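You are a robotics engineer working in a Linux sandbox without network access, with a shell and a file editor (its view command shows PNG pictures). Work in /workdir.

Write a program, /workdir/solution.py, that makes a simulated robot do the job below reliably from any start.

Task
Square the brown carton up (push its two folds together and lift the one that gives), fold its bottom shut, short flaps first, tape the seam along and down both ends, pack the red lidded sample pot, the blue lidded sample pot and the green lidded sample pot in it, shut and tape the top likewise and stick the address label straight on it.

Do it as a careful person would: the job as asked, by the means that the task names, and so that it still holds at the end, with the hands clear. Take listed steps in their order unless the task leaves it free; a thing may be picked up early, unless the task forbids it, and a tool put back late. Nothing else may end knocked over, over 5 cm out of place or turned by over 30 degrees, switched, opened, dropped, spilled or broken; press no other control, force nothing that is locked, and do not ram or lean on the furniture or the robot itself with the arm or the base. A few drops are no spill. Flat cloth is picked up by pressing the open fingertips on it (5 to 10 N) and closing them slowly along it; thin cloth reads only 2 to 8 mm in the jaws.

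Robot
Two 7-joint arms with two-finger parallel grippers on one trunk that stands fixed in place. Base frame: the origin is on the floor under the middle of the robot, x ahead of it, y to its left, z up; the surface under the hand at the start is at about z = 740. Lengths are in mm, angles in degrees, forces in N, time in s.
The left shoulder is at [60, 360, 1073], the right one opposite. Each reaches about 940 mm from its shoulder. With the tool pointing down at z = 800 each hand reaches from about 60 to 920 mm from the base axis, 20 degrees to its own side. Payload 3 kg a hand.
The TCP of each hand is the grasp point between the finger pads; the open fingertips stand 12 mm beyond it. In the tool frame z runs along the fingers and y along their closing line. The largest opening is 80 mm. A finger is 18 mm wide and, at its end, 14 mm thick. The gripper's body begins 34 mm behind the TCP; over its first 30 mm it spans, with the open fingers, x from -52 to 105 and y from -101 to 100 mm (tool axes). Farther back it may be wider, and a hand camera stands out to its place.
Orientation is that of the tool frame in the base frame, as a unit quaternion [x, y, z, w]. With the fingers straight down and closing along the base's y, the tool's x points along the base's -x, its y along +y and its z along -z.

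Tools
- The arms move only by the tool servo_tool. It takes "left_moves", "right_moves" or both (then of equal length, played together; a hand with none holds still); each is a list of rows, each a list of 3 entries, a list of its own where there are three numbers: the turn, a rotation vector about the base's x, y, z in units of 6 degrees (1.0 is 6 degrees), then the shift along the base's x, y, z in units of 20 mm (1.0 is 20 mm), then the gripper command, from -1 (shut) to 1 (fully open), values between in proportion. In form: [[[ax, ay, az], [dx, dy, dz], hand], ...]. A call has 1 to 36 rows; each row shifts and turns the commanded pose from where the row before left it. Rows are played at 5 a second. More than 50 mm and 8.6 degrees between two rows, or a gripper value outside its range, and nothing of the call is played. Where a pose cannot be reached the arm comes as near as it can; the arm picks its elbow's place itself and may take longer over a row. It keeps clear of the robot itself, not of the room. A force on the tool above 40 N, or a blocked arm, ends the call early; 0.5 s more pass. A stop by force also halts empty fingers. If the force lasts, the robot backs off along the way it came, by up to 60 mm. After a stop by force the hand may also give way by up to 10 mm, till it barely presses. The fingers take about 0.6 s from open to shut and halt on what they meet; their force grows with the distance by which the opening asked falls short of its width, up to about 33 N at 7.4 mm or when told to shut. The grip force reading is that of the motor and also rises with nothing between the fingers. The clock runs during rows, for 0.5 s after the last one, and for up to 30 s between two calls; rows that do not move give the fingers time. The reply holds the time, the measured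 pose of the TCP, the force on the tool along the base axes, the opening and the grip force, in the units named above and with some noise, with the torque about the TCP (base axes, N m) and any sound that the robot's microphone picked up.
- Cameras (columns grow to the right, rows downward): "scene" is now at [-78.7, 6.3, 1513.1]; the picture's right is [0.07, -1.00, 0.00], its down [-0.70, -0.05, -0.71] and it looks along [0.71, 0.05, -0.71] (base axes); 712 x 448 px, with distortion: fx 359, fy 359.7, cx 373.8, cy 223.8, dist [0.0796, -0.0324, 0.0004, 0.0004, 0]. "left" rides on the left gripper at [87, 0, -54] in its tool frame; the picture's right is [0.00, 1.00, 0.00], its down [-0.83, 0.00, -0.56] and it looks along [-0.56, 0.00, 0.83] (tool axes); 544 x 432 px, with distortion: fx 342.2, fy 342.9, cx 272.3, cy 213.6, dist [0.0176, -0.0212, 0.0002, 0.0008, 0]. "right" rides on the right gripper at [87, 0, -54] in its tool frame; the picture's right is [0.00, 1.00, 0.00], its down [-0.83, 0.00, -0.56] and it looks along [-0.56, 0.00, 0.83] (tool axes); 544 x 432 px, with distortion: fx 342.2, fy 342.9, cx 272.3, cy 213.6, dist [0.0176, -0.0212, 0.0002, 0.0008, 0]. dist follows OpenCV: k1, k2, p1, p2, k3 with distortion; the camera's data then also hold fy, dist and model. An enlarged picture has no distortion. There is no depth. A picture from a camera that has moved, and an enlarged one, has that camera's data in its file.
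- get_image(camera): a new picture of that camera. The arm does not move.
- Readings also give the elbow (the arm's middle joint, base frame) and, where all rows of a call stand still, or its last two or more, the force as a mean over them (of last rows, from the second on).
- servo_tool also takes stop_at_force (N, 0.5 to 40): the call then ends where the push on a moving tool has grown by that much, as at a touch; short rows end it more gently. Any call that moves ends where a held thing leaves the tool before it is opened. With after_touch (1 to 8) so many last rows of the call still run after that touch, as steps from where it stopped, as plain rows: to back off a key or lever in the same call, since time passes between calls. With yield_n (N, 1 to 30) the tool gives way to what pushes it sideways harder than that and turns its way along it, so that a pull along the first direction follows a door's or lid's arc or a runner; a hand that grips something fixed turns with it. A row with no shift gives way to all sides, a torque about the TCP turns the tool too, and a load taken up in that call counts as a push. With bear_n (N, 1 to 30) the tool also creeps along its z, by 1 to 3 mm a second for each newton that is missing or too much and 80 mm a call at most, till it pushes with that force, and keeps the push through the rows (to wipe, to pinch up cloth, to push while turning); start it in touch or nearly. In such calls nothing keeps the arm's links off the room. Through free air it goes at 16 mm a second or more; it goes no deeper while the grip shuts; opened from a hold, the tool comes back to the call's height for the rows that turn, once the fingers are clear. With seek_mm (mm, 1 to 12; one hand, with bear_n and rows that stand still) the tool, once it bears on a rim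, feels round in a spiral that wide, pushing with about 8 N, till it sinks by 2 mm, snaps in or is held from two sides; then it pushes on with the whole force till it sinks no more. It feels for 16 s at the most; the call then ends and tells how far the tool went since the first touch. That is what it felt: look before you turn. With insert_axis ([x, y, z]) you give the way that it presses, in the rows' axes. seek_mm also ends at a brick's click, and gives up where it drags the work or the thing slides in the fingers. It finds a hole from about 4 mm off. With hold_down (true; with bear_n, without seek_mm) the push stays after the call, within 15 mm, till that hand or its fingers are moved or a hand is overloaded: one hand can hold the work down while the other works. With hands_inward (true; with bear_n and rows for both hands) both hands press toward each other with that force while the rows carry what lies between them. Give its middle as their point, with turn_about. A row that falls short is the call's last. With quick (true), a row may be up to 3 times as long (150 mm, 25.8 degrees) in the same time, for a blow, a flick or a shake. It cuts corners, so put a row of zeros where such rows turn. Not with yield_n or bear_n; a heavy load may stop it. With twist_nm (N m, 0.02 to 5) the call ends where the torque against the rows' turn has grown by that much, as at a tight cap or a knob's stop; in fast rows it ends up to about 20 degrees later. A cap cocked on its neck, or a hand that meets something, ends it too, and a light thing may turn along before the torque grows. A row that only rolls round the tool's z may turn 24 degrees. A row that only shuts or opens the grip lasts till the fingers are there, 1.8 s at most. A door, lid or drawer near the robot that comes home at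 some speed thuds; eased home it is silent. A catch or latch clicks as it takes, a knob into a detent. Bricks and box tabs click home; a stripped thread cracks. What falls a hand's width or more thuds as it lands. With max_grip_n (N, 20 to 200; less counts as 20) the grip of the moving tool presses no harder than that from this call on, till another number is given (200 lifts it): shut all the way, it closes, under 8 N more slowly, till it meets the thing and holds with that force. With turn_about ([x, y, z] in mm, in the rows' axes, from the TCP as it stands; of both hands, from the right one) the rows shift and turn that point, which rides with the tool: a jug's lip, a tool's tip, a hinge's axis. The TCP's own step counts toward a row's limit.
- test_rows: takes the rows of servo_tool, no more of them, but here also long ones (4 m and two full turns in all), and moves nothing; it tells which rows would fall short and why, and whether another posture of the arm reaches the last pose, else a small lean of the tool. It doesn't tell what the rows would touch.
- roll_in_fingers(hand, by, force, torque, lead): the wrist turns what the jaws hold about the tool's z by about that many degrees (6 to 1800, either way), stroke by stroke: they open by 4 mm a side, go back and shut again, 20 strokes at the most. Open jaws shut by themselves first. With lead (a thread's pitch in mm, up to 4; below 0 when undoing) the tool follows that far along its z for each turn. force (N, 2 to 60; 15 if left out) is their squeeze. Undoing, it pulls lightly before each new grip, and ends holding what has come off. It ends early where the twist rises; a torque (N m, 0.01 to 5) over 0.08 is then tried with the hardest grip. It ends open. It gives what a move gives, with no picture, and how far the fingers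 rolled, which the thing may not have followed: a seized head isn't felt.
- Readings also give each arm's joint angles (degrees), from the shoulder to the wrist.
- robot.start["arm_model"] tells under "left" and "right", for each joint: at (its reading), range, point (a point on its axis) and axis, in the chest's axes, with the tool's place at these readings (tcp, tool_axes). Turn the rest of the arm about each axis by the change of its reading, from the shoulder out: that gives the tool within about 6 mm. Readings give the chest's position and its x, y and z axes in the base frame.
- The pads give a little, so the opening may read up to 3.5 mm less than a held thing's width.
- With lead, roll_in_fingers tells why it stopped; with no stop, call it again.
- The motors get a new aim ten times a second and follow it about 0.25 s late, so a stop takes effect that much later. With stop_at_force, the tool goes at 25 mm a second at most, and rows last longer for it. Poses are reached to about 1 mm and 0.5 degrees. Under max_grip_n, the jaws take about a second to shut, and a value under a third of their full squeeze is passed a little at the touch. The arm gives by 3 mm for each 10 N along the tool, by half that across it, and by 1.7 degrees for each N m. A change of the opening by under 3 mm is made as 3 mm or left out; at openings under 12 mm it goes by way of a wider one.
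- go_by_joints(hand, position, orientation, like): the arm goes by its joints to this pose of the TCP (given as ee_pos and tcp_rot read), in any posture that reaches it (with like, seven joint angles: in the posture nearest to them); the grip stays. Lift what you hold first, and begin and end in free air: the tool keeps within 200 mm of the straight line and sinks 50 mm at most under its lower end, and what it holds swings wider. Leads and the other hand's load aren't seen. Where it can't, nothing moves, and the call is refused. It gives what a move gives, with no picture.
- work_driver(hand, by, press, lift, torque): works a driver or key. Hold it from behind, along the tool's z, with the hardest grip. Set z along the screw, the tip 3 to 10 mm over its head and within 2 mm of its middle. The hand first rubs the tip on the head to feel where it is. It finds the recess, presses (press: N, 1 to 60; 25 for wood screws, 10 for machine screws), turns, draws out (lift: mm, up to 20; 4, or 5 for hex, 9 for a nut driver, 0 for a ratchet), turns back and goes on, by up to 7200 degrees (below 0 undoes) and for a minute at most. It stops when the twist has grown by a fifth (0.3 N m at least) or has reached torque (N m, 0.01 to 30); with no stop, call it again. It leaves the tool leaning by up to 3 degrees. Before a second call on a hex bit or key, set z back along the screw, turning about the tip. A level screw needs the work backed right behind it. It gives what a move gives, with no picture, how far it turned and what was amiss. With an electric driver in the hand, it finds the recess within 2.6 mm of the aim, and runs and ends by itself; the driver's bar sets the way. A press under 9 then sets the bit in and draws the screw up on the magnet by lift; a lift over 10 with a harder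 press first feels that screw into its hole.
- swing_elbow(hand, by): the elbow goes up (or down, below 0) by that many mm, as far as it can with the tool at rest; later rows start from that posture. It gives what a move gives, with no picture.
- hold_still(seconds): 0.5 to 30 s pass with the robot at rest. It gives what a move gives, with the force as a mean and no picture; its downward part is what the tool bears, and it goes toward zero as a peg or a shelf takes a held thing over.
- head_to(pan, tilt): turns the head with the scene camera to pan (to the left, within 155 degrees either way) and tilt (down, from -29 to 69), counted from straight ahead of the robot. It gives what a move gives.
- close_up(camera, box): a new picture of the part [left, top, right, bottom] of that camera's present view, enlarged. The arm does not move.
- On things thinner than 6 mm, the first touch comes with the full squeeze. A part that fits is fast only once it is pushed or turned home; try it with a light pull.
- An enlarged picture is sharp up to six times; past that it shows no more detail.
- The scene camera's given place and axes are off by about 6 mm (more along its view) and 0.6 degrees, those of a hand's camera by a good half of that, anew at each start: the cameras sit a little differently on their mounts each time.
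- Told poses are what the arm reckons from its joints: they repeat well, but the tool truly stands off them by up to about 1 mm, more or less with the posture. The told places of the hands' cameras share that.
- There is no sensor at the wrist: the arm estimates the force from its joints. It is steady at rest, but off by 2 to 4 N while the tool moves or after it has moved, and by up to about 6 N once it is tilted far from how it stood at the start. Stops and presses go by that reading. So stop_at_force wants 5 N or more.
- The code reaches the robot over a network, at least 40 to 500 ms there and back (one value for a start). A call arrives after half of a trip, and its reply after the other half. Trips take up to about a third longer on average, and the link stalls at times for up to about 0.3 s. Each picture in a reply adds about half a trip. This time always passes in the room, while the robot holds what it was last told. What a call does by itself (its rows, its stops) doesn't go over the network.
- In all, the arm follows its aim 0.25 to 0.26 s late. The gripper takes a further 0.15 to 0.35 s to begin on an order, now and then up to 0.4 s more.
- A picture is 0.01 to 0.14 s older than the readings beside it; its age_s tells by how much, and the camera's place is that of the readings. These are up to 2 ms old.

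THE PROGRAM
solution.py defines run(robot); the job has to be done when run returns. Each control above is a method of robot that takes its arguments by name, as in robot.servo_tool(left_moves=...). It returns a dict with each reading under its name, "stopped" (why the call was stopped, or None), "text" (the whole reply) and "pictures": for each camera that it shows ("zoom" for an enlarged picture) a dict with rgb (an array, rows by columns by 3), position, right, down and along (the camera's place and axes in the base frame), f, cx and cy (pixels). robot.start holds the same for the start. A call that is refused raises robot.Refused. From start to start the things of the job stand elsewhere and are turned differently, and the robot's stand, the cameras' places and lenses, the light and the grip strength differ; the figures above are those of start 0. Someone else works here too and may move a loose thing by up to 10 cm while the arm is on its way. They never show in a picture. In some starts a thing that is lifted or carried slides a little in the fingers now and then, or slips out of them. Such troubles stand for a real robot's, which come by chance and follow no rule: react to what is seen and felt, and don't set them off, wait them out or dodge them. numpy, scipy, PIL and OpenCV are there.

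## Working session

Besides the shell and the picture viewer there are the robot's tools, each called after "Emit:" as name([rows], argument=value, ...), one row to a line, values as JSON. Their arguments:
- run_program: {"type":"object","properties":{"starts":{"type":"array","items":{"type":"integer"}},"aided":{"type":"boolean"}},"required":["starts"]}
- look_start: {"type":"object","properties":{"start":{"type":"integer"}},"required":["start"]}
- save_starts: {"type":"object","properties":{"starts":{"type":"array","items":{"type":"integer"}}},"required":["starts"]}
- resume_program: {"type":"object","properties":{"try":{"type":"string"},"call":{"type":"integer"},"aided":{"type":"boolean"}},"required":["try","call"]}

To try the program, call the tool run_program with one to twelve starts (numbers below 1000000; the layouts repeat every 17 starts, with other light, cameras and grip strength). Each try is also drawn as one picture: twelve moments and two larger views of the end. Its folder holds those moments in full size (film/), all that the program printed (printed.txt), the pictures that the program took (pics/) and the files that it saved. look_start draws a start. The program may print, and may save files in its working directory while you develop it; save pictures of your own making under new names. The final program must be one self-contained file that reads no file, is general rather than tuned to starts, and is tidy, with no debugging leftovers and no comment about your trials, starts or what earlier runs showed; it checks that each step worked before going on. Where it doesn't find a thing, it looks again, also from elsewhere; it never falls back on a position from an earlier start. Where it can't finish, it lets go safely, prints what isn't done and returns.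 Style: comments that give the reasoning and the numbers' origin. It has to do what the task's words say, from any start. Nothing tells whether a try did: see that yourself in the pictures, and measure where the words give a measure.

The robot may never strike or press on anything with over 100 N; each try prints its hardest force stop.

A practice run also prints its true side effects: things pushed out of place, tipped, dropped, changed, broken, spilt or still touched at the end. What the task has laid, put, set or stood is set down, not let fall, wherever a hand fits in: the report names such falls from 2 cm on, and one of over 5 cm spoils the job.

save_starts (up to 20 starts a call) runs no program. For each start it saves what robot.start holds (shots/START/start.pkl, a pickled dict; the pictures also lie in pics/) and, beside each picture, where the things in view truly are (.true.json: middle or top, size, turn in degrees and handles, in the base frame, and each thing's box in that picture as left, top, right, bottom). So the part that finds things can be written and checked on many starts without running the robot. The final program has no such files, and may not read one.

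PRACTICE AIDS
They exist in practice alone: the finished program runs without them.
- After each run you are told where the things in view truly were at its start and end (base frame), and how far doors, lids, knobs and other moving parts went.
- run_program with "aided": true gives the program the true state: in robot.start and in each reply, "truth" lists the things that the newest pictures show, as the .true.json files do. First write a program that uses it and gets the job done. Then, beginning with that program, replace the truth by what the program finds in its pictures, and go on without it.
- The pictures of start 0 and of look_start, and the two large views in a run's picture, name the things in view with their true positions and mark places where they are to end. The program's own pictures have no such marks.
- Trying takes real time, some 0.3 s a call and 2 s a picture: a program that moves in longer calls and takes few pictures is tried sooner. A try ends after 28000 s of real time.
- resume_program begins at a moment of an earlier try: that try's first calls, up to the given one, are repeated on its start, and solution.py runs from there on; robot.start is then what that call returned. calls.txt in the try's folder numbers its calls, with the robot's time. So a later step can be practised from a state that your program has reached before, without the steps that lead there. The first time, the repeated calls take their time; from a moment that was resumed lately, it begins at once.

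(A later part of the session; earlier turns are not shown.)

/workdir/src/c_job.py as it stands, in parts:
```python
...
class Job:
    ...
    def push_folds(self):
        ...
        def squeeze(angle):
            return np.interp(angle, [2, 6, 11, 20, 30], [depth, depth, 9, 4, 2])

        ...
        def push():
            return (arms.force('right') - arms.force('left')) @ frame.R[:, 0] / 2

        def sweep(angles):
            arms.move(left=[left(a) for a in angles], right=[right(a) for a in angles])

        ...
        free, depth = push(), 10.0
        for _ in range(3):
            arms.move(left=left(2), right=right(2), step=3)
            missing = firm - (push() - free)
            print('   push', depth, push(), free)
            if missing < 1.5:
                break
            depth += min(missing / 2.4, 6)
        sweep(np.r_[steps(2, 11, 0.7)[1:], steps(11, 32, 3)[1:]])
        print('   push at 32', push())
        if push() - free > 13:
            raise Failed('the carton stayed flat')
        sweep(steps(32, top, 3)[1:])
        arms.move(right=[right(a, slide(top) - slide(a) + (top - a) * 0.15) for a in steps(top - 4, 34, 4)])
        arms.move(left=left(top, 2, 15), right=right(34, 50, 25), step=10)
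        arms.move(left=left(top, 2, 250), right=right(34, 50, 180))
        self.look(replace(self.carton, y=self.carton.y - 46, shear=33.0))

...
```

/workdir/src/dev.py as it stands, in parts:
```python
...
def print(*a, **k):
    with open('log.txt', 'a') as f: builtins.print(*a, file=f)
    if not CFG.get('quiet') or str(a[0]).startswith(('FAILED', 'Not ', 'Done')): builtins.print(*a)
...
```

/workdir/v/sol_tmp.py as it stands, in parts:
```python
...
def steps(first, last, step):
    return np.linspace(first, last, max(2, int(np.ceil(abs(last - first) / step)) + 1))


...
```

Emit:
run_program(starts=[1,2,3,4,5,6], aided=true)

```text
start 1: the program ran to its end; ended at 684 s after 359 calls; force stops 0; side effects: none; picture: runs/056_start1/film.png
truly, at the start (base frame, mm): brown carton middle [714.0, 65.0, 742.0], turned -94.0 degrees; red lidded sample pot middle [594.0, -214.0, 770.0], turned -96.0 degrees; brown carton inside top [665.0, 68.0, 813.0], turned -94.0 degrees; blue lidded sample pot middle [673.0, -222.0, 770.0], turned -96.0 degrees; green lidded sample pot middle [752.0, -230.0, 770.0], turned -96.0 degrees; address label middle [689.0, 310.0, 823.0], turned -83.0 degrees; brown carton left bottom flap middle [629.0, 101.0, 748.0], turned to 0.0 degrees (shut 90.0, open 0.0); label feeder middle [722.0, 314.0, 785.0], turned -83.0 degrees; brown carton front bottom flap middle [623.0, 71.0, 742.0], turned to 0.0 degrees (shut 90.0, open 0.0); brown carton left wall middle [716.0, 95.0, 748.0], turned to 2.0 degrees (shut 90.0, open 0.0); label board middle [706.0, 312.0, 744.0], turned -83.0 degrees; red tape gun middle [698.0, -350.0, 777.0], turned -6.0 degrees; brown carton left top flap middle [803.0, 89.0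, 748.0], turned to 0.0 degrees (shut 90.0, open 0.0); sample board middle [709.0, -311.0, 744.0], turned -96.0 degrees; brown carton front top flap middle [805.0, 58.0, 742.0], turned to 0.0 degrees (shut 90.0, open 0.0); brown carton right wall middle [702.0, -105.0, 744.0], turned to 2.0 degrees (shut 90.0, open 0.0)
truly, at the end (base frame, mm): brown carton middle [657.0, -69.0, 797.0], turned -179.0 degrees; address label middle [654.0, 34.0, 855.0], turned -89.0 degrees; label feeder middle [722.0, 315.0, 785.0], turned -83.0 degrees; red tape gun middle [699.0, -351.0, 777.0], turned -6.0 degrees; sample board middle [710.0, -312.0, 744.0], turned -96.0 degrees; label board middle [706.0, 312.0, 744.0], turned -83.0 degrees; brown carton front top flap middle [657.0, -33.0, 853.0], turned to 90.3 degrees (shut 90.0, open 0.0); brown carton right top flap middle [591.0, 1.0, 849.0], turned to 89.9 degrees (shut 90.0, open 0.0); brown carton back top flap middle [658.0, 39.0, 853.0], turned to 90.3 degrees (shut 90.0, open 0.0); brown carton back wall middle [657.0, 75.0, 797.0], turned to 88.7 degrees (shut 90.0, open 0.0); brown carton right wall middle [556.0, 1.0, 797.0], turned to 91.3 degrees (shut 90.0, open 0.0); brown carton left top flap middle [723.0, 5.0, 849.0], turned to 89.9 degrees (shut 90.0, open 0.0)
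truly, parts that move: brown carton left bottom flap turns from 90 (shut) to 0 (open) degrees: 0 at the start, 0 to 172 on the way, 89.7 at the end; brown carton front bottom flap turns from 90 (shut) to 0 (open) degrees: 0 at the start, -0.1 to 90.4 on the way, 90 at the end; brown carton left wall turns from 90 (shut) to 0 (open) degrees: 2 at the start, 2 to 135 on the way, 91.3 at the end; brown carton left top flap turns from 90 (shut) to 0 (open) degrees: 0 at the start, -106.8 to 138.7 on the way, 89.9 at the end; brown carton front top flap turns from 90 (shut) to 0 (open) degrees: 0 at the start, -126.8 to 90.3 on the way, 90.3 at the end; brown carton right wall turns from 90 (shut) to 0 (open) degrees: 2 at the start, 2 to 135 on the way, 91.3 at the end; brown carton right bottom flap turns from 90 (shut) to 0 (open) degrees: -0 at the start, -0 to 171.1 on the way, 89.7 at the end; brown carton back bottom flap turns from 90 (shut) to 0 (open) degrees: 0 at the start, 0 to 90.4 on the way, 90 at the end

start 2: the program ran to its end; ended at 43 s after 36 calls; force stops 0; side effects: wc carton right is still touched; wc carton left is still touched; wc carton does not stay where it was left; picture: runs/056_start2/film.png
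truly, at the start (base frame, mm): brown carton middle [674.0, 77.0, 742.0], turned -83.0 degrees; red lidded sample pot middle [582.0, -216.0, 770.0], turned -93.0 degrees; brown carton inside top [624.0, 71.0, 813.0], turned -83.0 degrees; blue lidded sample pot middle [662.0, -220.0, 770.0], turned -93.0 degrees; green lidded sample pot middle [741.0, -224.0, 770.0], turned -93.0 degrees; address label middle [712.0, 337.0, 823.0], turned -101.0 degrees; red tape gun middle [694.0, -347.0, 777.0], turned -3.0 degrees; sample board middle [703.0, -308.0, 744.0], turned -93.0 degrees; brown carton left bottom flap middle [583.0, 97.0, 748.0], turned to 0.0 degrees (shut 90.0, open 0.0); label feeder middle [745.0, 331.0, 785.0], turned -101.0 degrees; brown carton left wall middle [670.0, 107.0, 748.0], turned to 2.0 degrees (shut 90.0, open 0.0); brown carton front bottom flap middle [583.0, 66.0, 742.0], turned to 0.0 degrees (shut 90.0, open 0.0); brown carton right bottom flap middle [607.0, -102.0, 744.0], turned to -0.0 degrees (shut 90.0, open 0.0); brown carton back bottom flap middle [600.0, -73.0, 751.0], turned to 0.0 degrees (shut 90.0, open 0.0); label board middle [729.0, 334.0, 744.0], turned -101.0 degrees; brown carton right wall middle [694.0, -92.0, 744.0], turned to 2.0 degrees (shut 90.0, open 0.0)
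truly, at the end (base frame, mm): brown carton middle [578.0, 79.0, 754.0], turned -90.0 degrees; red lidded sample pot middle [582.0, -216.0, 770.0], turned -93.0 degrees; brown carton inside top [528.0, 88.0, 825.0], turned -90.0 degrees; blue lidded sample pot middle [662.0, -220.0, 770.0], turned -93.0 degrees; green lidded sample pot middle [741.0, -224.0, 770.0], turned -93.0 degrees; address label middle [712.0, 337.0, 823.0], turned -101.0 degrees; brown carton left wall middle [578.0, 114.0, 771.0], turned to 14.1 degrees (shut 90.0, open 0.0); brown carton left bottom flap middle [490.0, 114.0, 771.0], turned to 0.0 degrees (shut 90.0, open 0.0); brown carton right bottom flap middle [490.0, -86.0, 792.0], turned to 0.0 degrees (shut 90.0, open 0.0); brown carton back wall middle [577.0, -51.0, 809.0], turned to 165.9 degrees (shut 90.0, open 0.0); brown carton front bottom flap middle [486.0, 79.0, 754.0], turned to 0.1 degrees (shut 90.0, open 0.0); brown carton back bottom flap middle [486.0, -51.0, 809.0], turned to 0.0 degrees (shut 90.0, open 0.0); brown carton left top flap middle [665.0, 114.0, 771.0], turned to 0.0 degrees (shut 90.0, open 0.0); brown carton front top flap middle [669.0, 79.0, 754.0], turned to 0.1 degrees (shut 90.0, open 0.0); brown carton back top flap middle [668.0, -51.0, 809.0], turned to 0.0 degrees (shut 90.0, open 0.0); sample board middle [703.0, -308.0, 744.0], turned -93.0 degrees
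truly, parts that move: brown carton left bottom flap turns from 90 (shut) to 0 (open) degrees: 0 at the start, 0 to 0 on the way, 0 at the end; brown carton left wall turns from 90 (shut) to 0 (open) degrees: 2 at the start, 2 to 14.1 on the way, 14.1 at the end; brown carton front bottom flap turns from 90 (shut) to 0 (open) degrees: 0 at the start, 0 to 0.1 on the way, 0.1 at the end; brown carton right bottom flap turns from 90 (shut) to 0 (open) degrees: -0 at the start, -0 to -0 on the way, 0 at the end; brown carton back bottom flap turns from 90 (shut) to 0 (open) degrees: 0 at the start, 0 to 0 on the way, 0 at the end; brown carton right wall turns from 90 (shut) to 0 (open) degrees: 2 at the start, 2 to 14.1 on the way, 14.1 at the end; brown carton back wall turns from 90 (shut) to 0 (open) degrees: 178 at the start, 165.9 to 178 on the way, 165.9 at the end; brown carton left top flap turns from 90 (shut) to 0 (open) degrees: 0 at the start, 0 to 0 on the way, 0 at the end
FAILED 2 (Failed('the carton stayed flat'), [363])

start 3: the program ran to its end; ended at 668 s after 361 calls; force stops 0; side effects: none; picture: runs/056_start3/film.png
truly, at the start (base frame, mm): brown carton middle [703.0, 80.0, 742.0], turned -97.0 degrees; red lidded sample pot middle [573.0, -248.0, 769.0], turned -90.0 degrees; brown carton inside top [654.0, 86.0, 813.0], turned -97.0 degrees; blue lidded sample pot middle [653.0, -249.0, 769.0], turned -90.0 degrees; green lidded sample pot middle [733.0, -249.0, 769.0], turned -90.0 degrees; address label middle [633.0, 302.0, 823.0], turned -87.0 degrees; label feeder middle [666.0, 304.0, 785.0], turned -87.0 degrees; label board middle [650.0, 303.0, 744.0], turned -87.0 degrees; brown carton left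 bottom flap middle [620.0, 121.0, 748.0], turned to 0.0 degrees (shut 90.0, open 0.0); brown carton front bottom flap middle [612.0, 92.0, 742.0], turned to 0.0 degrees (shut 90.0, open 0.0); brown carton right bottom flap middle [594.0, -78.0, 744.0], turned to -0.0 degrees (shut 90.0, open 0.0); brown carton left wall middle [707.0, 110.0, 748.0], turned to 2.0 degrees (shut 90.0, open 0.0); brown carton back bottom flap middle [594.0, -47.0, 751.0], turned to 0.0 degrees (shut 90.0, open 0.0); red tape gun middle [691.0, -373.0, 777.0], turned 0.0 degrees; brown carton right wall middle [681.0, -89.0, 744.0], turned to 2.0 degrees (shut 90.0, open 0.0); sample board middle [698.0, -334.0, 744.0], turned -90.0 degrees
truly, at the end (base frame, mm): brown carton middle [662.0, -105.0, 797.0], turned -176.0 degrees; address label middle [654.0, -1.0, 855.0], turned -87.0 degrees; label feeder middle [666.0, 304.0, 785.0], turned -87.0 degrees; red tape gun middle [695.0, -369.0, 777.0], turned 0.0 degrees; label board middle [650.0, 303.0, 744.0], turned -87.0 degrees; brown carton front top flap middle [660.0, -70.0, 853.0], turned to 90.2 degrees (shut 90.0, open 0.0); sample board middle [698.0, -334.0, 744.0], turned -90.0 degrees; brown carton right top flap middle [593.0, -38.0, 849.0], turned to 89.9 degrees (shut 90.0, open 0.0); brown carton right wall middle [557.0, -40.0, 797.0], turned to 90.6 degrees (shut 90.0, open 0.0); brown carton left top flap middle [725.0, -29.0, 849.0], turned to 89.9 degrees (shut 90.0, open 0.0); brown carton back top flap middle [657.0, 3.0, 853.0], turned to 90.2 degrees (shut 90.0, open 0.0); brown carton right bottom flap middle [593.0, -38.0, 745.0], turned to 89.7 degrees (shut 90.0, open 0.0)
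truly, parts that move: brown carton left bottom flap turns from 90 (shut) to 0 (open) degrees: 0 at the start, 0 to 172 on the way, 89.7 at the end; brown carton front bottom flap turns from 90 (shut) to 0 (open) degrees: 0 at the start, -0.1 to 90.4 on the way, 90 at the end; brown carton right bottom flap turns from 90 (shut) to 0 (open) degrees: -0 at the start, -0 to 169.1 on the way, 89.7 at the end; brown carton left wall turns from 90 (shut) to 0 (open) degrees: 2 at the start, 2 to 135 on the way, 90.6 at the end; brown carton back bottom flap turns from 90 (shut) to 0 (open) degrees: 0 at the start, 0 to 90.3 on the way, 90 at the end; brown carton right wall turns from 90 (shut) to 0 (open) degrees: 2 at the start, 2 to 135 on the way, 90.6 at the end; brown carton back wall turns from 90 (shut) to 0 (open) degrees: 178 at the start, 45 to 178 on the way, 89.4 at the end; brown carton right top flap turns from 90 (shut) to 0 (open) degrees: -0 at the start, -110.2 to 136.2 on the way, 89.9 at the end

start 4: the program ran to its end; ended at 52 s after 35 calls; force stops 0; side effects: wc carton right is still touched; wc carton left is still touched; picture: runs/056_start4/film.png
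truly, at the start (base frame, mm): brown carton middle [710.0, 177.0, 742.0], turned -90.0 degrees; red lidded sample pot middle [577.0, -132.0, 770.0], turned -89.0 degrees; brown carton inside top [660.0, 176.0, 813.0], turned -90.0 degrees; blue lidded sample pot middle [657.0, -130.0, 770.0], turned -89.0 degrees; green lidded sample pot middle [737.0, -129.0, 770.0], turned -89.0 degrees; address label middle [690.0, 437.0, 823.0], turned -89.0 degrees; label feeder middle [723.0, 438.0, 785.0], turned -89.0 degrees; label board middle [707.0, 437.0, 744.0], turned -89.0 degrees; brown carton left bottom flap middle [622.0, 206.0, 748.0], turned to 0.0 degrees (shut 90.0, open 0.0); red tape gun middle [698.0, -254.0, 777.0], turned 1.0 degrees; brown carton left wall middle [710.0, 207.0, 748.0], turned to 2.0 degrees (shut 90.0, open 0.0); brown carton front bottom flap middle [619.0, 176.0, 742.0], turned to 0.0 degrees (shut 90.0, open 0.0); brown carton right bottom flap middle [623.0, 6.0, 744.0], turned to -0.0 degrees (shut 90.0, open 0.0); sample board middle [704.0, -214.0, 744.0], turned -89.0 degrees; brown carton back bottom flap middle [619.0, 36.0, 751.0], turned to 0.0 degrees (shut 90.0, open 0.0); brown carton right wall middle [711.0, 6.0, 744.0], turned to 2.0 degrees (shut 90.0, open 0.0)
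truly, at the end (base frame, mm): brown carton middle [577.0, 162.0, 754.0], turned -90.0 degrees; red lidded sample pot middle [577.0, -132.0, 770.0], turned -89.0 degrees; brown carton inside top [527.0, 170.0, 826.0], turned -90.0 degrees; blue lidded sample pot middle [657.0, -130.0, 770.0], turned -89.0 degrees; green lidded sample pot middle [737.0, -128.0, 770.0], turned -89.0 degrees; address label middle [690.0, 437.0, 823.0], turned -89.0 degrees; brown carton left wall middle [577.0, 196.0, 770.0], turned to 13.5 degrees (shut 90.0, open 0.0); brown carton left bottom flap middle [489.0, 196.0, 770.0], turned to 0.0 degrees (shut 90.0, open 0.0); brown carton right bottom flap middle [490.0, -4.0, 792.0], turned to -0.0 degrees (shut 90.0, open 0.0); brown carton back wall middle [578.0, 31.0, 808.0], turned to 166.6 degrees (shut 90.0, open 0.0); brown carton front bottom flap middle [486.0, 161.0, 754.0], turned to 0.1 degrees (shut 90.0, open 0.0); brown carton back bottom flap middle [486.0, 31.0, 808.0], turned to 0.0 degrees (shut 90.0, open 0.0); brown carton left top flap middle [664.0, 197.0, 770.0], turned to 0.0 degrees (shut 90.0, open 0.0); brown carton front top flap middle [668.0, 162.0, 754.0], turned to 0.1 degrees (shut 90.0, open 0.0); brown carton back top flap middle [669.0, 32.0, 808.0], turned to 0.0 degrees (shut 90.0, open 0.0); sample board middle [704.0, -214.0, 745.0], turned -89.0 degrees
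truly, parts that move: brown carton left bottom flap turns from 90 (shut) to 0 (open) degrees: 0 at the start, 0 to 0 on the way, 0 at the end; brown carton left wall turns from 90 (shut) to 0 (open) degrees: 2 at the start, 2 to 13.5 on the way, 13.5 at the end; brown carton front bottom flap turns from 90 (shut) to 0 (open) degrees: 0 at the start, 0 to 0.1 on the way, 0.1 at the end; brown carton right bottom flap turns from 90 (shut) to 0 (open) degrees: -0 at the start, -0 to -0 on the way, -0 at the end; brown carton back bottom flap turns from 90 (shut) to 0 (open) degrees: 0 at the start, 0 to 0 on the way, 0 at the end; brown carton right wall turns from 90 (shut) to 0 (open) degrees: 2 at the start, 2 to 13.4 on the way, 13.4 at the end; brown carton left top flap turns from 90 (shut) to 0 (open) degrees: 0 at the start, 0 to 0 on the way, 0 at the end; brown carton back wall turns from 90 (shut) to 0 (open) degrees: 178 at the start, 166.6 to 178 on the way, 166.6 at the end
FAILED 2 (Failed('the carton stayed flat'), [363])

start 5: the program ran to its end; ended at 44 s after 35 calls; force stops 0; side effects: wc carton right is still touched; wc carton left is still touched; picture: runs/056_start5/film.png
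truly, at the start (base frame, mm): brown carton middle [716.0, 56.0, 742.0], turned -89.0 degrees; red lidded sample pot middle [574.0, -235.0, 770.0], turned -88.0 degrees; brown carton inside top [667.0, 55.0, 813.0], turned -89.0 degrees; blue lidded sample pot middle [653.0, -232.0, 770.0], turned -88.0 degrees; green lidded sample pot middle [733.0, -229.0, 770.0], turned -88.0 degrees; address label middle [649.0, 270.0, 823.0], turned -73.0 degrees; label feeder middle [681.0, 279.0, 785.0], turned -73.0 degrees; brown carton left bottom flap middle [629.0, 84.0, 748.0], turned to 0.0 degrees (shut 90.0, open 0.0); label board middle [665.0, 275.0, 744.0], turned -73.0 degrees; brown carton front bottom flap middle [625.0, 54.0, 742.0], turned to 0.0 degrees (shut 90.0, open 0.0); brown carton left wall middle [716.0, 86.0, 748.0], turned to 2.0 degrees (shut 90.0, open 0.0); red tape gun middle [696.0, -355.0, 777.0], turned 2.0 degrees; brown carton right bottom flap middle [631.0, -116.0, 744.0], turned to -0.0 degrees (shut 90.0, open 0.0); brown carton back bottom flap middle [627.0, -86.0, 751.0], turned to 0.0 degrees (shut 90.0, open 0.0); sample board middle [702.0, -315.0, 744.0], turned -88.0 degrees; brown carton left top flap middle [804.0, 87.0, 748.0], turned to 0.0 degrees (shut 90.0, open 0.0)
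truly, at the end (base frame, mm): brown carton middle [576.0, 59.0, 754.0], turned -90.0 degrees; red lidded sample pot middle [574.0, -235.0, 770.0], turned -88.0 degrees; brown carton inside top [527.0, 68.0, 825.0], turned -90.0 degrees; blue lidded sample pot middle [653.0, -232.0, 770.0], turned -88.0 degrees; green lidded sample pot middle [733.0, -229.0, 770.0], turned -88.0 degrees; address label middle [649.0, 270.0, 823.0], turned -73.0 degrees; brown carton left wall middle [577.0, 94.0, 771.0], turned to 14.1 degrees (shut 90.0, open 0.0); brown carton left bottom flap middle [489.0, 94.0, 771.0], turned to 0.0 degrees (shut 90.0, open 0.0); brown carton right bottom flap middle [489.0, -106.0, 792.0], turned to -0.0 degrees (shut 90.0, open 0.0); brown carton back wall middle [576.0, -71.0, 808.0], turned to 165.9 degrees (shut 90.0, open 0.0); brown carton front bottom flap middle [485.0, 59.0, 754.0], turned to 0.1 degrees (shut 90.0, open 0.0); brown carton back bottom flap middle [485.0, -71.0, 808.0], turned to 0.0 degrees (shut 90.0, open 0.0); brown carton left top flap middle [664.0, 94.0, 771.0], turned to 0.0 degrees (shut 90.0, open 0.0); label board middle [665.0, 275.0, 744.0], turned -73.0 degrees; brown carton front top flap middle [668.0, 59.0, 754.0], turned to 0.1 degrees (shut 90.0, open 0.0); brown carton back top flap middle [668.0, -71.0, 808.0], turned to 0.0 degrees (shut 90.0, open 0.0)
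truly, parts that move: brown carton left bottom flap turns from 90 (shut) to 0 (open) degrees: 0 at the start, 0 to 0 on the way, 0 at the end; brown carton front bottom flap turns from 90 (shut) to 0 (open) degrees: 0 at the start, 0 to 0.2 on the way, 0.1 at the end; brown carton left wall turns from 90 (shut) to 0 (open) degrees: 2 at the start, 2 to 14.1 on the way, 14.1 at the end; brown carton right bottom flap turns from 90 (shut) to 0 (open) degrees: -0 at the start, -0 to -0 on the way, -0 at the end; brown carton back bottom flap turns from 90 (shut) to 0 (open) degrees: 0 at the start, 0 to 0 on the way, 0 at the end; brown carton left top flap turns from 90 (shut) to 0 (open) degrees: 0 at the start, 0 to 0 on the way, 0 at the end; brown carton right wall turns from 90 (shut) to 0 (open) degrees: 2 at the start, 2 to 14.1 on the way, 14.1 at the end; brown carton back wall turns from 90 (shut) to 0 (open) degrees: 178 at the start, 165.9 to 178 on the way, 165.9 at the end
FAILED 2 (Failed('the carton stayed flat'), [363])

start 6: the program ran to its end; ended at 702 s after 361 calls; force stops 0; side effects: none; picture: runs/056_start6/film.png
truly, at the start (base frame, mm): brown carton middle [690.0, 52.0, 742.0], turned -93.0 degrees; red lidded sample pot middle [574.0, -245.0, 770.0], turned -87.0 degrees; brown carton inside top [641.0, 54.0, 813.0], turned -93.0 degrees; blue lidded sample pot middle [654.0, -240.0, 770.0], turned -87.0 degrees; green lidded sample pot middle [734.0, -236.0, 770.0], turned -87.0 degrees; address label middle [723.0, 316.0, 823.0], turned -128.0 degrees; brown carton left bottom flap middle [605.0, 86.0, 748.0], turned to 0.0 degrees (shut 90.0, open 0.0); brown carton front bottom flap middle [599.0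, 56.0, 742.0], turned to 0.0 degrees (shut 90.0, open 0.0); brown carton left wall middle [692.0, 82.0, 748.0], turned to 2.0 degrees (shut 90.0, open 0.0); label feeder middle [749.0, 296.0, 785.0], turned -128.0 degrees; red tape gun middle [699.0, -362.0, 777.0], turned 3.0 degrees; brown carton back bottom flap middle [593.0, -83.0, 751.0], turned to 0.0 degrees (shut 90.0, open 0.0); brown carton right bottom flap middle [595.0, -114.0, 744.0], turned to -0.0 degrees (shut 90.0, open 0.0); sample board middle [704.0, -322.0, 744.0], turned -87.0 degrees; brown carton right wall middle [682.0, -118.0, 744.0], turned to 2.0 degrees (shut 90.0, open 0.0); label board middle [737.0, 306.0, 744.0], turned -128.0 degrees
truly, at the end (base frame, mm): brown carton middle [663.0, -90.0, 797.0], turned -173.0 degrees; address label middle [652.0, 13.0, 855.0], turned -84.0 degrees; red tape gun middle [702.0, -364.0, 777.0], turned 3.0 degrees; label feeder middle [750.0, 296.0, 785.0], turned -128.0 degrees; sample board middle [704.0, -323.0, 744.0], turned -87.0 degrees; brown carton front top flap middle [659.0, -55.0, 853.0], turned to 89.8 degrees (shut 90.0, open 0.0); brown carton right top flap middle [591.0, -28.0, 849.0], turned to 89.7 degrees (shut 90.0, open 0.0); label board middle [737.0, 306.0, 744.0], turned -128.0 degrees; brown carton right wall middle [555.0, -31.0, 797.0], turned to 91.7 degrees (shut 90.0, open 0.0); brown carton back top flap middle [654.0, 17.0, 853.0], turned to 90.0 degrees (shut 90.0, open 0.0); brown carton left top flap middle [722.0, -10.0, 849.0], turned to 89.7 degrees (shut 90.0, open 0.0); brown carton back wall middle [650.0, 53.0, 797.0], turned to 88.3 degrees (shut 90.0, open 0.0)
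truly, parts that move: brown carton left bottom flap turns from 90 (shut) to 0 (open) degrees: 0 at the start, 0 to 172 on the way, 89.7 at the end; brown carton front bottom flap turns from 90 (shut) to 0 (open) degrees: 0 at the start, 0 to 90.3 on the way, 90 at the end; brown carton left wall turns from 90 (shut) to 0 (open) degrees: 2 at the start, 2 to 135 on the way, 91.7 at the end; brown carton back bottom flap turns from 90 (shut) to 0 (open) degrees: 0 at the start, 0 to 90.4 on the way, 90 at the end; brown carton right bottom flap turns from 90 (shut) to 0 (open) degrees: -0 at the start, -0 to 172 on the way, 89.7 at the end; brown carton right wall turns from 90 (shut) to 0 (open) degrees: 2 at the start, 2 to 135 on the way, 91.7 at the end; brown carton back wall turns from 90 (shut) to 0 (open) degrees: 178 at the start, 45 to 178 on the way, 88.3 at the end; brown carton right top flap turns from 90 (shut) to 0 (open) degrees: -0 at the start, -111.1 to 130.8 on the way, 89.7 at the end
```

```bash
cd /workdir; for i in 1 2 3 4 5 6; do echo == $i; grep -E "push |carton side" runs/056_start$i/log.txt | head -9; done; echo; for i in 1 3 6; do echo == $i; grep -vE "push |park|roll" runs/056_start$i/log.txt | tail -n +12 | tr '\n' '|' | sed 's/ \[call[^]]*\]//g; s/  */ /g; s/tilt 90//g' | cut -c1-1900; echo; done
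```

```text
== 1
   carton side (714.0 65.0) yaw -94.0 sh 2.0 fl [0. 0. 0. 0.] tilt 0
   carton side (577.0 90.0) yaw -90.3 sh 2.0 fl [0. 0. 0. 0.] tilt 0
   push 10.0 21.754978064473782 0.10324870939919893
   push 14.728446102052256 33.35533306094259 0.10324870939919893
   push at 32 7.105161186040259
   carton side (577.0 41.0) yaw -90.6 sh 34.2 fl [0. 0. 0. 0.] tilt 0
   carton side (577.0 -13.0) yaw -90.6 sh 80.2 fl [0. 0. 0. 0.] tilt 0
16 push the carton back from the edge [call 346 t660]
== 2
   carton side (674.0 77.0) yaw -83.1 sh 2.0 fl [0. 0. 0. 0.] tilt 0
   carton side (577.0 85.0) yaw -90.0 sh 2.0 fl [0. 0. 0. 0.] tilt 0
   push 10.0 21.45 0.19999999999999996
   push 14.895833333333334 31.65 0.19999999999999996
   push 15.541666666666668 34.0 0.19999999999999996
   push at 32 14.399999999999999
== 3
   carton side (703.0 80.0) yaw -97.4 sh 2.0 fl [0. 0. 0. 0.] tilt 0
   carton side (577.0 51.0) yaw -90.0 sh 2.0 fl [0. 0. 0. 0.] tilt 0
   push 10.0 24.75 0.20000000000000012
   push 13.520833333333332 33.7 0.20000000000000012
   push at 32 6.95
   carton side (577.0 1.0) yaw -90.0 sh 35.6 fl [0. 0. 0. 0.] tilt 0
   carton side (577.0 -51.0) yaw -90.0 sh 79.2 fl [0. 0. 0. 0.] tilt 0
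16 push the carton back from the edge [call 346 t644]
== 4
   carton side (710.0 177.0) yaw -89.7 sh 2.0 fl [0. 0. 0. 0.] tilt 0
   carton side (577.0 168.0) yaw -90.0 sh 2.0 fl [0. 0. 0. 0.] tilt 0
   push 10.0 20.7 0.20000000000000018
   push 15.208333333333334 31.950000000000003 0.20000000000000018
   push at 32 14.95
== 5
   carton side (716.0 56.0) yaw -89.1 sh 2.0 fl [0. 0. 0. 0.] tilt 0
   carton side (576.0 65.0) yaw -90.0 sh 2.0 fl [0. 0. 0. 0.] tilt 0
   push 10.0 20.2 0.5000000000000001
   push 15.541666666666668 32.35 0.5000000000000001
   push at 32 13.899999999999999
== 6
   carton side (690.0 52.0) yaw -92.9 sh 2.0 fl [0. 0. 0. 0.] tilt 0
   carton side (577.0 56.0) yaw -90.0 sh 2.0 fl [0. 0. 0. 0.] tilt 0
   push 10.0 22.15 2.220446049250313e-17
   push 14.520833333333334 32.099999999999994 2.220446049250313e-17
   push at 32 9.95
   carton side (578.0 6.0) yaw -90.3 sh 34.9 fl [0. 0. 0. 0.] tilt 0
   carton side (579.0 -48.0) yaw -89.7 sh 80.1 fl [0. 0. 0. 0.] tilt 0
16 push the carton back from the edge [call 346 t675]

== 1
 fmax 6 14 |4 stand the carton bottom up| carton flaps (602.5 10.2) yaw 90.3 sh 87.7 fl [0. 0. 0. 0.] | fmax 12 15 |5 fold the short bottom flaps| carton flaps (602.3 9.5) yaw 90.3 sh 88.5 fl [90. 89. 0. 0.] | fmax 4 5 |6 turn the carton| carton flaps (607.0 11.6) yaw -0.1 sh 87.7 fl [89. 90. 0. -0.] | fmax 2 3 |7 fold the long bottom flaps| carton flaps (614.8 2.5) yaw 1.4 sh 91.4 fl [90. 90. 90. 90.] | fmax 15 5 |8 tape the bottom| STOP 141 stopped in row 9 (right hand): the force on the tool changed by as much as was asked; the commanded pose now l| carton flaps (615.5 2.5) yaw 1.4 sh 91.4 fl [90. 90. 90. 90.] | fmax 17 9 |9 turn the carton over| carton end (648.0 10.0) yaw 1.7 sh 90.0 fl [0. 0. 0. 0.] tilt 91| carton bottom (604.5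 8.0) yaw 1.1 sh 88.5 fl [1. 0. 1. 1.] | fmax 8 11 |10 open the top flaps| carton bottom (603.2 8.2) yaw 1.4 sh 88.6 fl [-53. -57. -63. -65.] | fmax 9 8 |11 pack the pots| carton bottom (603.2 8.2) yaw 1.4 sh 88.6 fl [-53. -57. -63. -65.] | fmax 2 3 |12 fold the short top flaps| carton bottom (602.5 8.0) yaw -0.6 sh 88.6 fl [ 71. 70. -63. -65.] | fmax 5 4 |13 fold the long top flaps| carton bottom (603.0 1.0) yaw 1.1 sh 88.9 fl [90. 90. 90. 90.] | fmax 16 9 |14 tape the top| STOP 306 stopped in row 9 (right hand): the force on the tool changed by as much as was asked; the commanded pose now l| carton bottom (603.4 2.2) yaw 1.4 sh 89.0 fl [90. 90. 90. 90.] | fmax 18 9 |15 stick the label| carton bottom (603.8 2.8) yaw 1.4 sh 88.6 fl [90. 90. 90. 90.] | fmax 4 9 | carton bottom (657.2 2.9) yaw 1.3 sh 88.7 fl [90. 90. 90. 90.] | fmax 2 3 |

== 3
 fmax 12 15 |4 stand the carton bottom up| carton flaps (603.1 -29.5) yaw 90.1 sh 87.9 fl [0. 0. 0. 0.] | fmax 16 15 |5 fold the short bottom flaps| carton flaps (603.0 -31.2) yaw 90.6 sh 88.2 fl [90. 88. 0. 0.] | fmax 4 4 |6 turn the carton| carton flaps (608.5 -25.4) yaw -0.1 sh 87.3 fl [88. 90. 0. -0.] | fmax 3 1 |7 fold the long bottom flaps| carton flaps (618.5 -30.5) yaw 3.7 sh 90.7 fl [90. 90. 90. 90.] | fmax 19 4 |8 tape the bottom| STOP 141 stopped in row 9 (right hand): the force on the tool changed by as much as was asked; the commanded pose now l| carton flaps (618.5 -29.5) yaw 3.7 sh 90.7 fl [90. 90. 90. 90.] | fmax 21 7 |9 turn the carton over| carton end (651.5 -27.5) yaw 0.0 sh 90.0 fl [0. 0. 0. 0.] tilt 91| carton bottom (607.0 -31.0) yaw 0.6 sh 89.4 fl [0. 0. 1. 2.] | fmax 11 9 |10 open the top flaps| carton bottom (607.0 -31.1) yaw 0.7 sh 89.3 fl [-51. -55. -62. -63.] | fmax 5 8 |11 pack the pots| carton bottom (607.0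 -31.1) yaw 0.7 sh 89.3 fl [-51. -55. -62. -63.] | fmax 2 3 |12 fold the short top flaps| carton bottom (607.3 -31.2) yaw -0.3 sh 89.1 fl [ 66. 70. -62. -63.] | fmax 4 6 |13 fold the long top flaps| carton bottom (608.5 -35.2) yaw 3.9 sh 89.7 fl [90. 90. 90. 90.] | fmax 13 7 |14 tape the top| STOP 306 stopped in row 9 (right hand): the force on the tool changed by as much as was asked; the commanded pose now l| carton bottom (608.2 -34.0) yaw 3.9 sh 89.2 fl [90. 90. 90. 90.] | fmax 13 8 |15 stick the label| carton bottom (607.5 -33.5) yaw 3.7 sh 89.1 fl [90. 90. 90. 90.] | fmax 4 7 | carton bottom (658.5 -33.5) yaw 3.7 sh 89.1 fl [90. 90. 90. 90.] | fmax 3 1 |

== 6
 fmax 6 14 |4 stand the carton bottom up| carton flaps (604.0 -25.0) yaw 90.6 sh 88.6 fl [ 0. -0. 0. 0.] | fmax 12 12 |5 fold the short bottom flaps| carton flaps (603.5 -26.0) yaw 90.8 sh 88.4 fl [91. 90. 0. 0.] | fmax 5 6 |6 turn the carton| carton flaps (608.9 -22.0) yaw 0.0 sh 87.6 fl [90. 91. 0. 0.] | fmax 2 2 |7 fold the long bottom flaps| carton flaps (616.0 -28.5) yaw 1.4 sh 91.8 fl [90. 91. 90. 90.] | fmax 14 7 |8 tape the bottom| STOP 141 stopped in row 9 (right hand): the force on the tool changed by as much as was asked; the commanded pose now l| carton flaps (616.5 -26.4) yaw 1.6 sh 92.0 fl [90. 91. 90. 90.] | fmax 15 11 |9 turn the carton over| carton end (645.5 -25.0) yaw -1.1 sh 90.0 fl [0. 0. 0. 0.] tilt 92| carton bottom (609.5 -25.7) yaw 0.5 sh 88.3 fl [0. 0. 1. 1.] | fmax 11 10 |10 open the top flaps| carton bottom (609.7 -27.0) yaw 0.6 sh 88.2 fl [-52. -56. -63. -63.] | fmax 7 10 |11 pack the pots| carton bottom (609.7 -27.0) yaw 0.6 sh 88.2 fl [-52. -56. -63. -63.] | fmax 2 3 |12 fold the short top flaps| carton bottom (609.5 -26.5) yaw -0.8 sh 88.0 fl [ 69. 67. -63. -63.] | fmax 5 7 |13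 fold the long top flaps| carton bottom (612.0 -22.3) yaw 7.3 sh 88.3 fl [90. 90. 90. 90.] | fmax 9 8 |14 tape the top| STOP 306 stopped in row 9 (right hand): the force on the tool changed by as much as was asked; the commanded pose now l| carton bottom (613.0 -20.7) yaw 7.9 sh 88.5 fl [90. 90. 90. 90.] | fmax 12 9 |15 stick the label| carton bottom (611.0 -20.5) yaw 8.2 sh 88.2 fl [90. 90. 90. 90.] | fmax 5 11 | carton bottom (656.5 -18.7) yaw 6.7 sh 88.5 fl [90. 90. 90. 90.] | fmax 2 3 |
```

```bash
cd /workdir && python3 - <<'P'
s=open('src/c_job.py').read()
s=s.replace("np.interp(angle, [2, 6, 11, 20, 30], [depth, depth, 9, 4, 2])","np.interp(angle, [2, 6, 11, 20, 32, 47], [depth, depth, 12, 8.5, 5.5, 2])")
s=s.replace("steps(11, 32, 3)[1:]])\n        print('   push at 32', push())\n        if push() - free > 13:","steps(11, 41, 2.5)[1:]])\n        print('   push at 41', push())\n        if push() - free > 17:")
s=s.replace("sweep(steps(32, top, 3)[1:])","sweep(steps(41, top, 3)[1:])")
open('src/c_job.py','w').write(s)
m=open('mk').read().replace("d=glob.glob('runs/%03d_*'%int(a[i+1]))[0];","r=(a[i+1]+':*').split(':'); d=glob.glob('runs/%03d_start%s'%(int(r[0]),r[1]))[0];"); open('mk','w').write(m)
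P
./mk truth quiet joints
```

```text
(no output)
```

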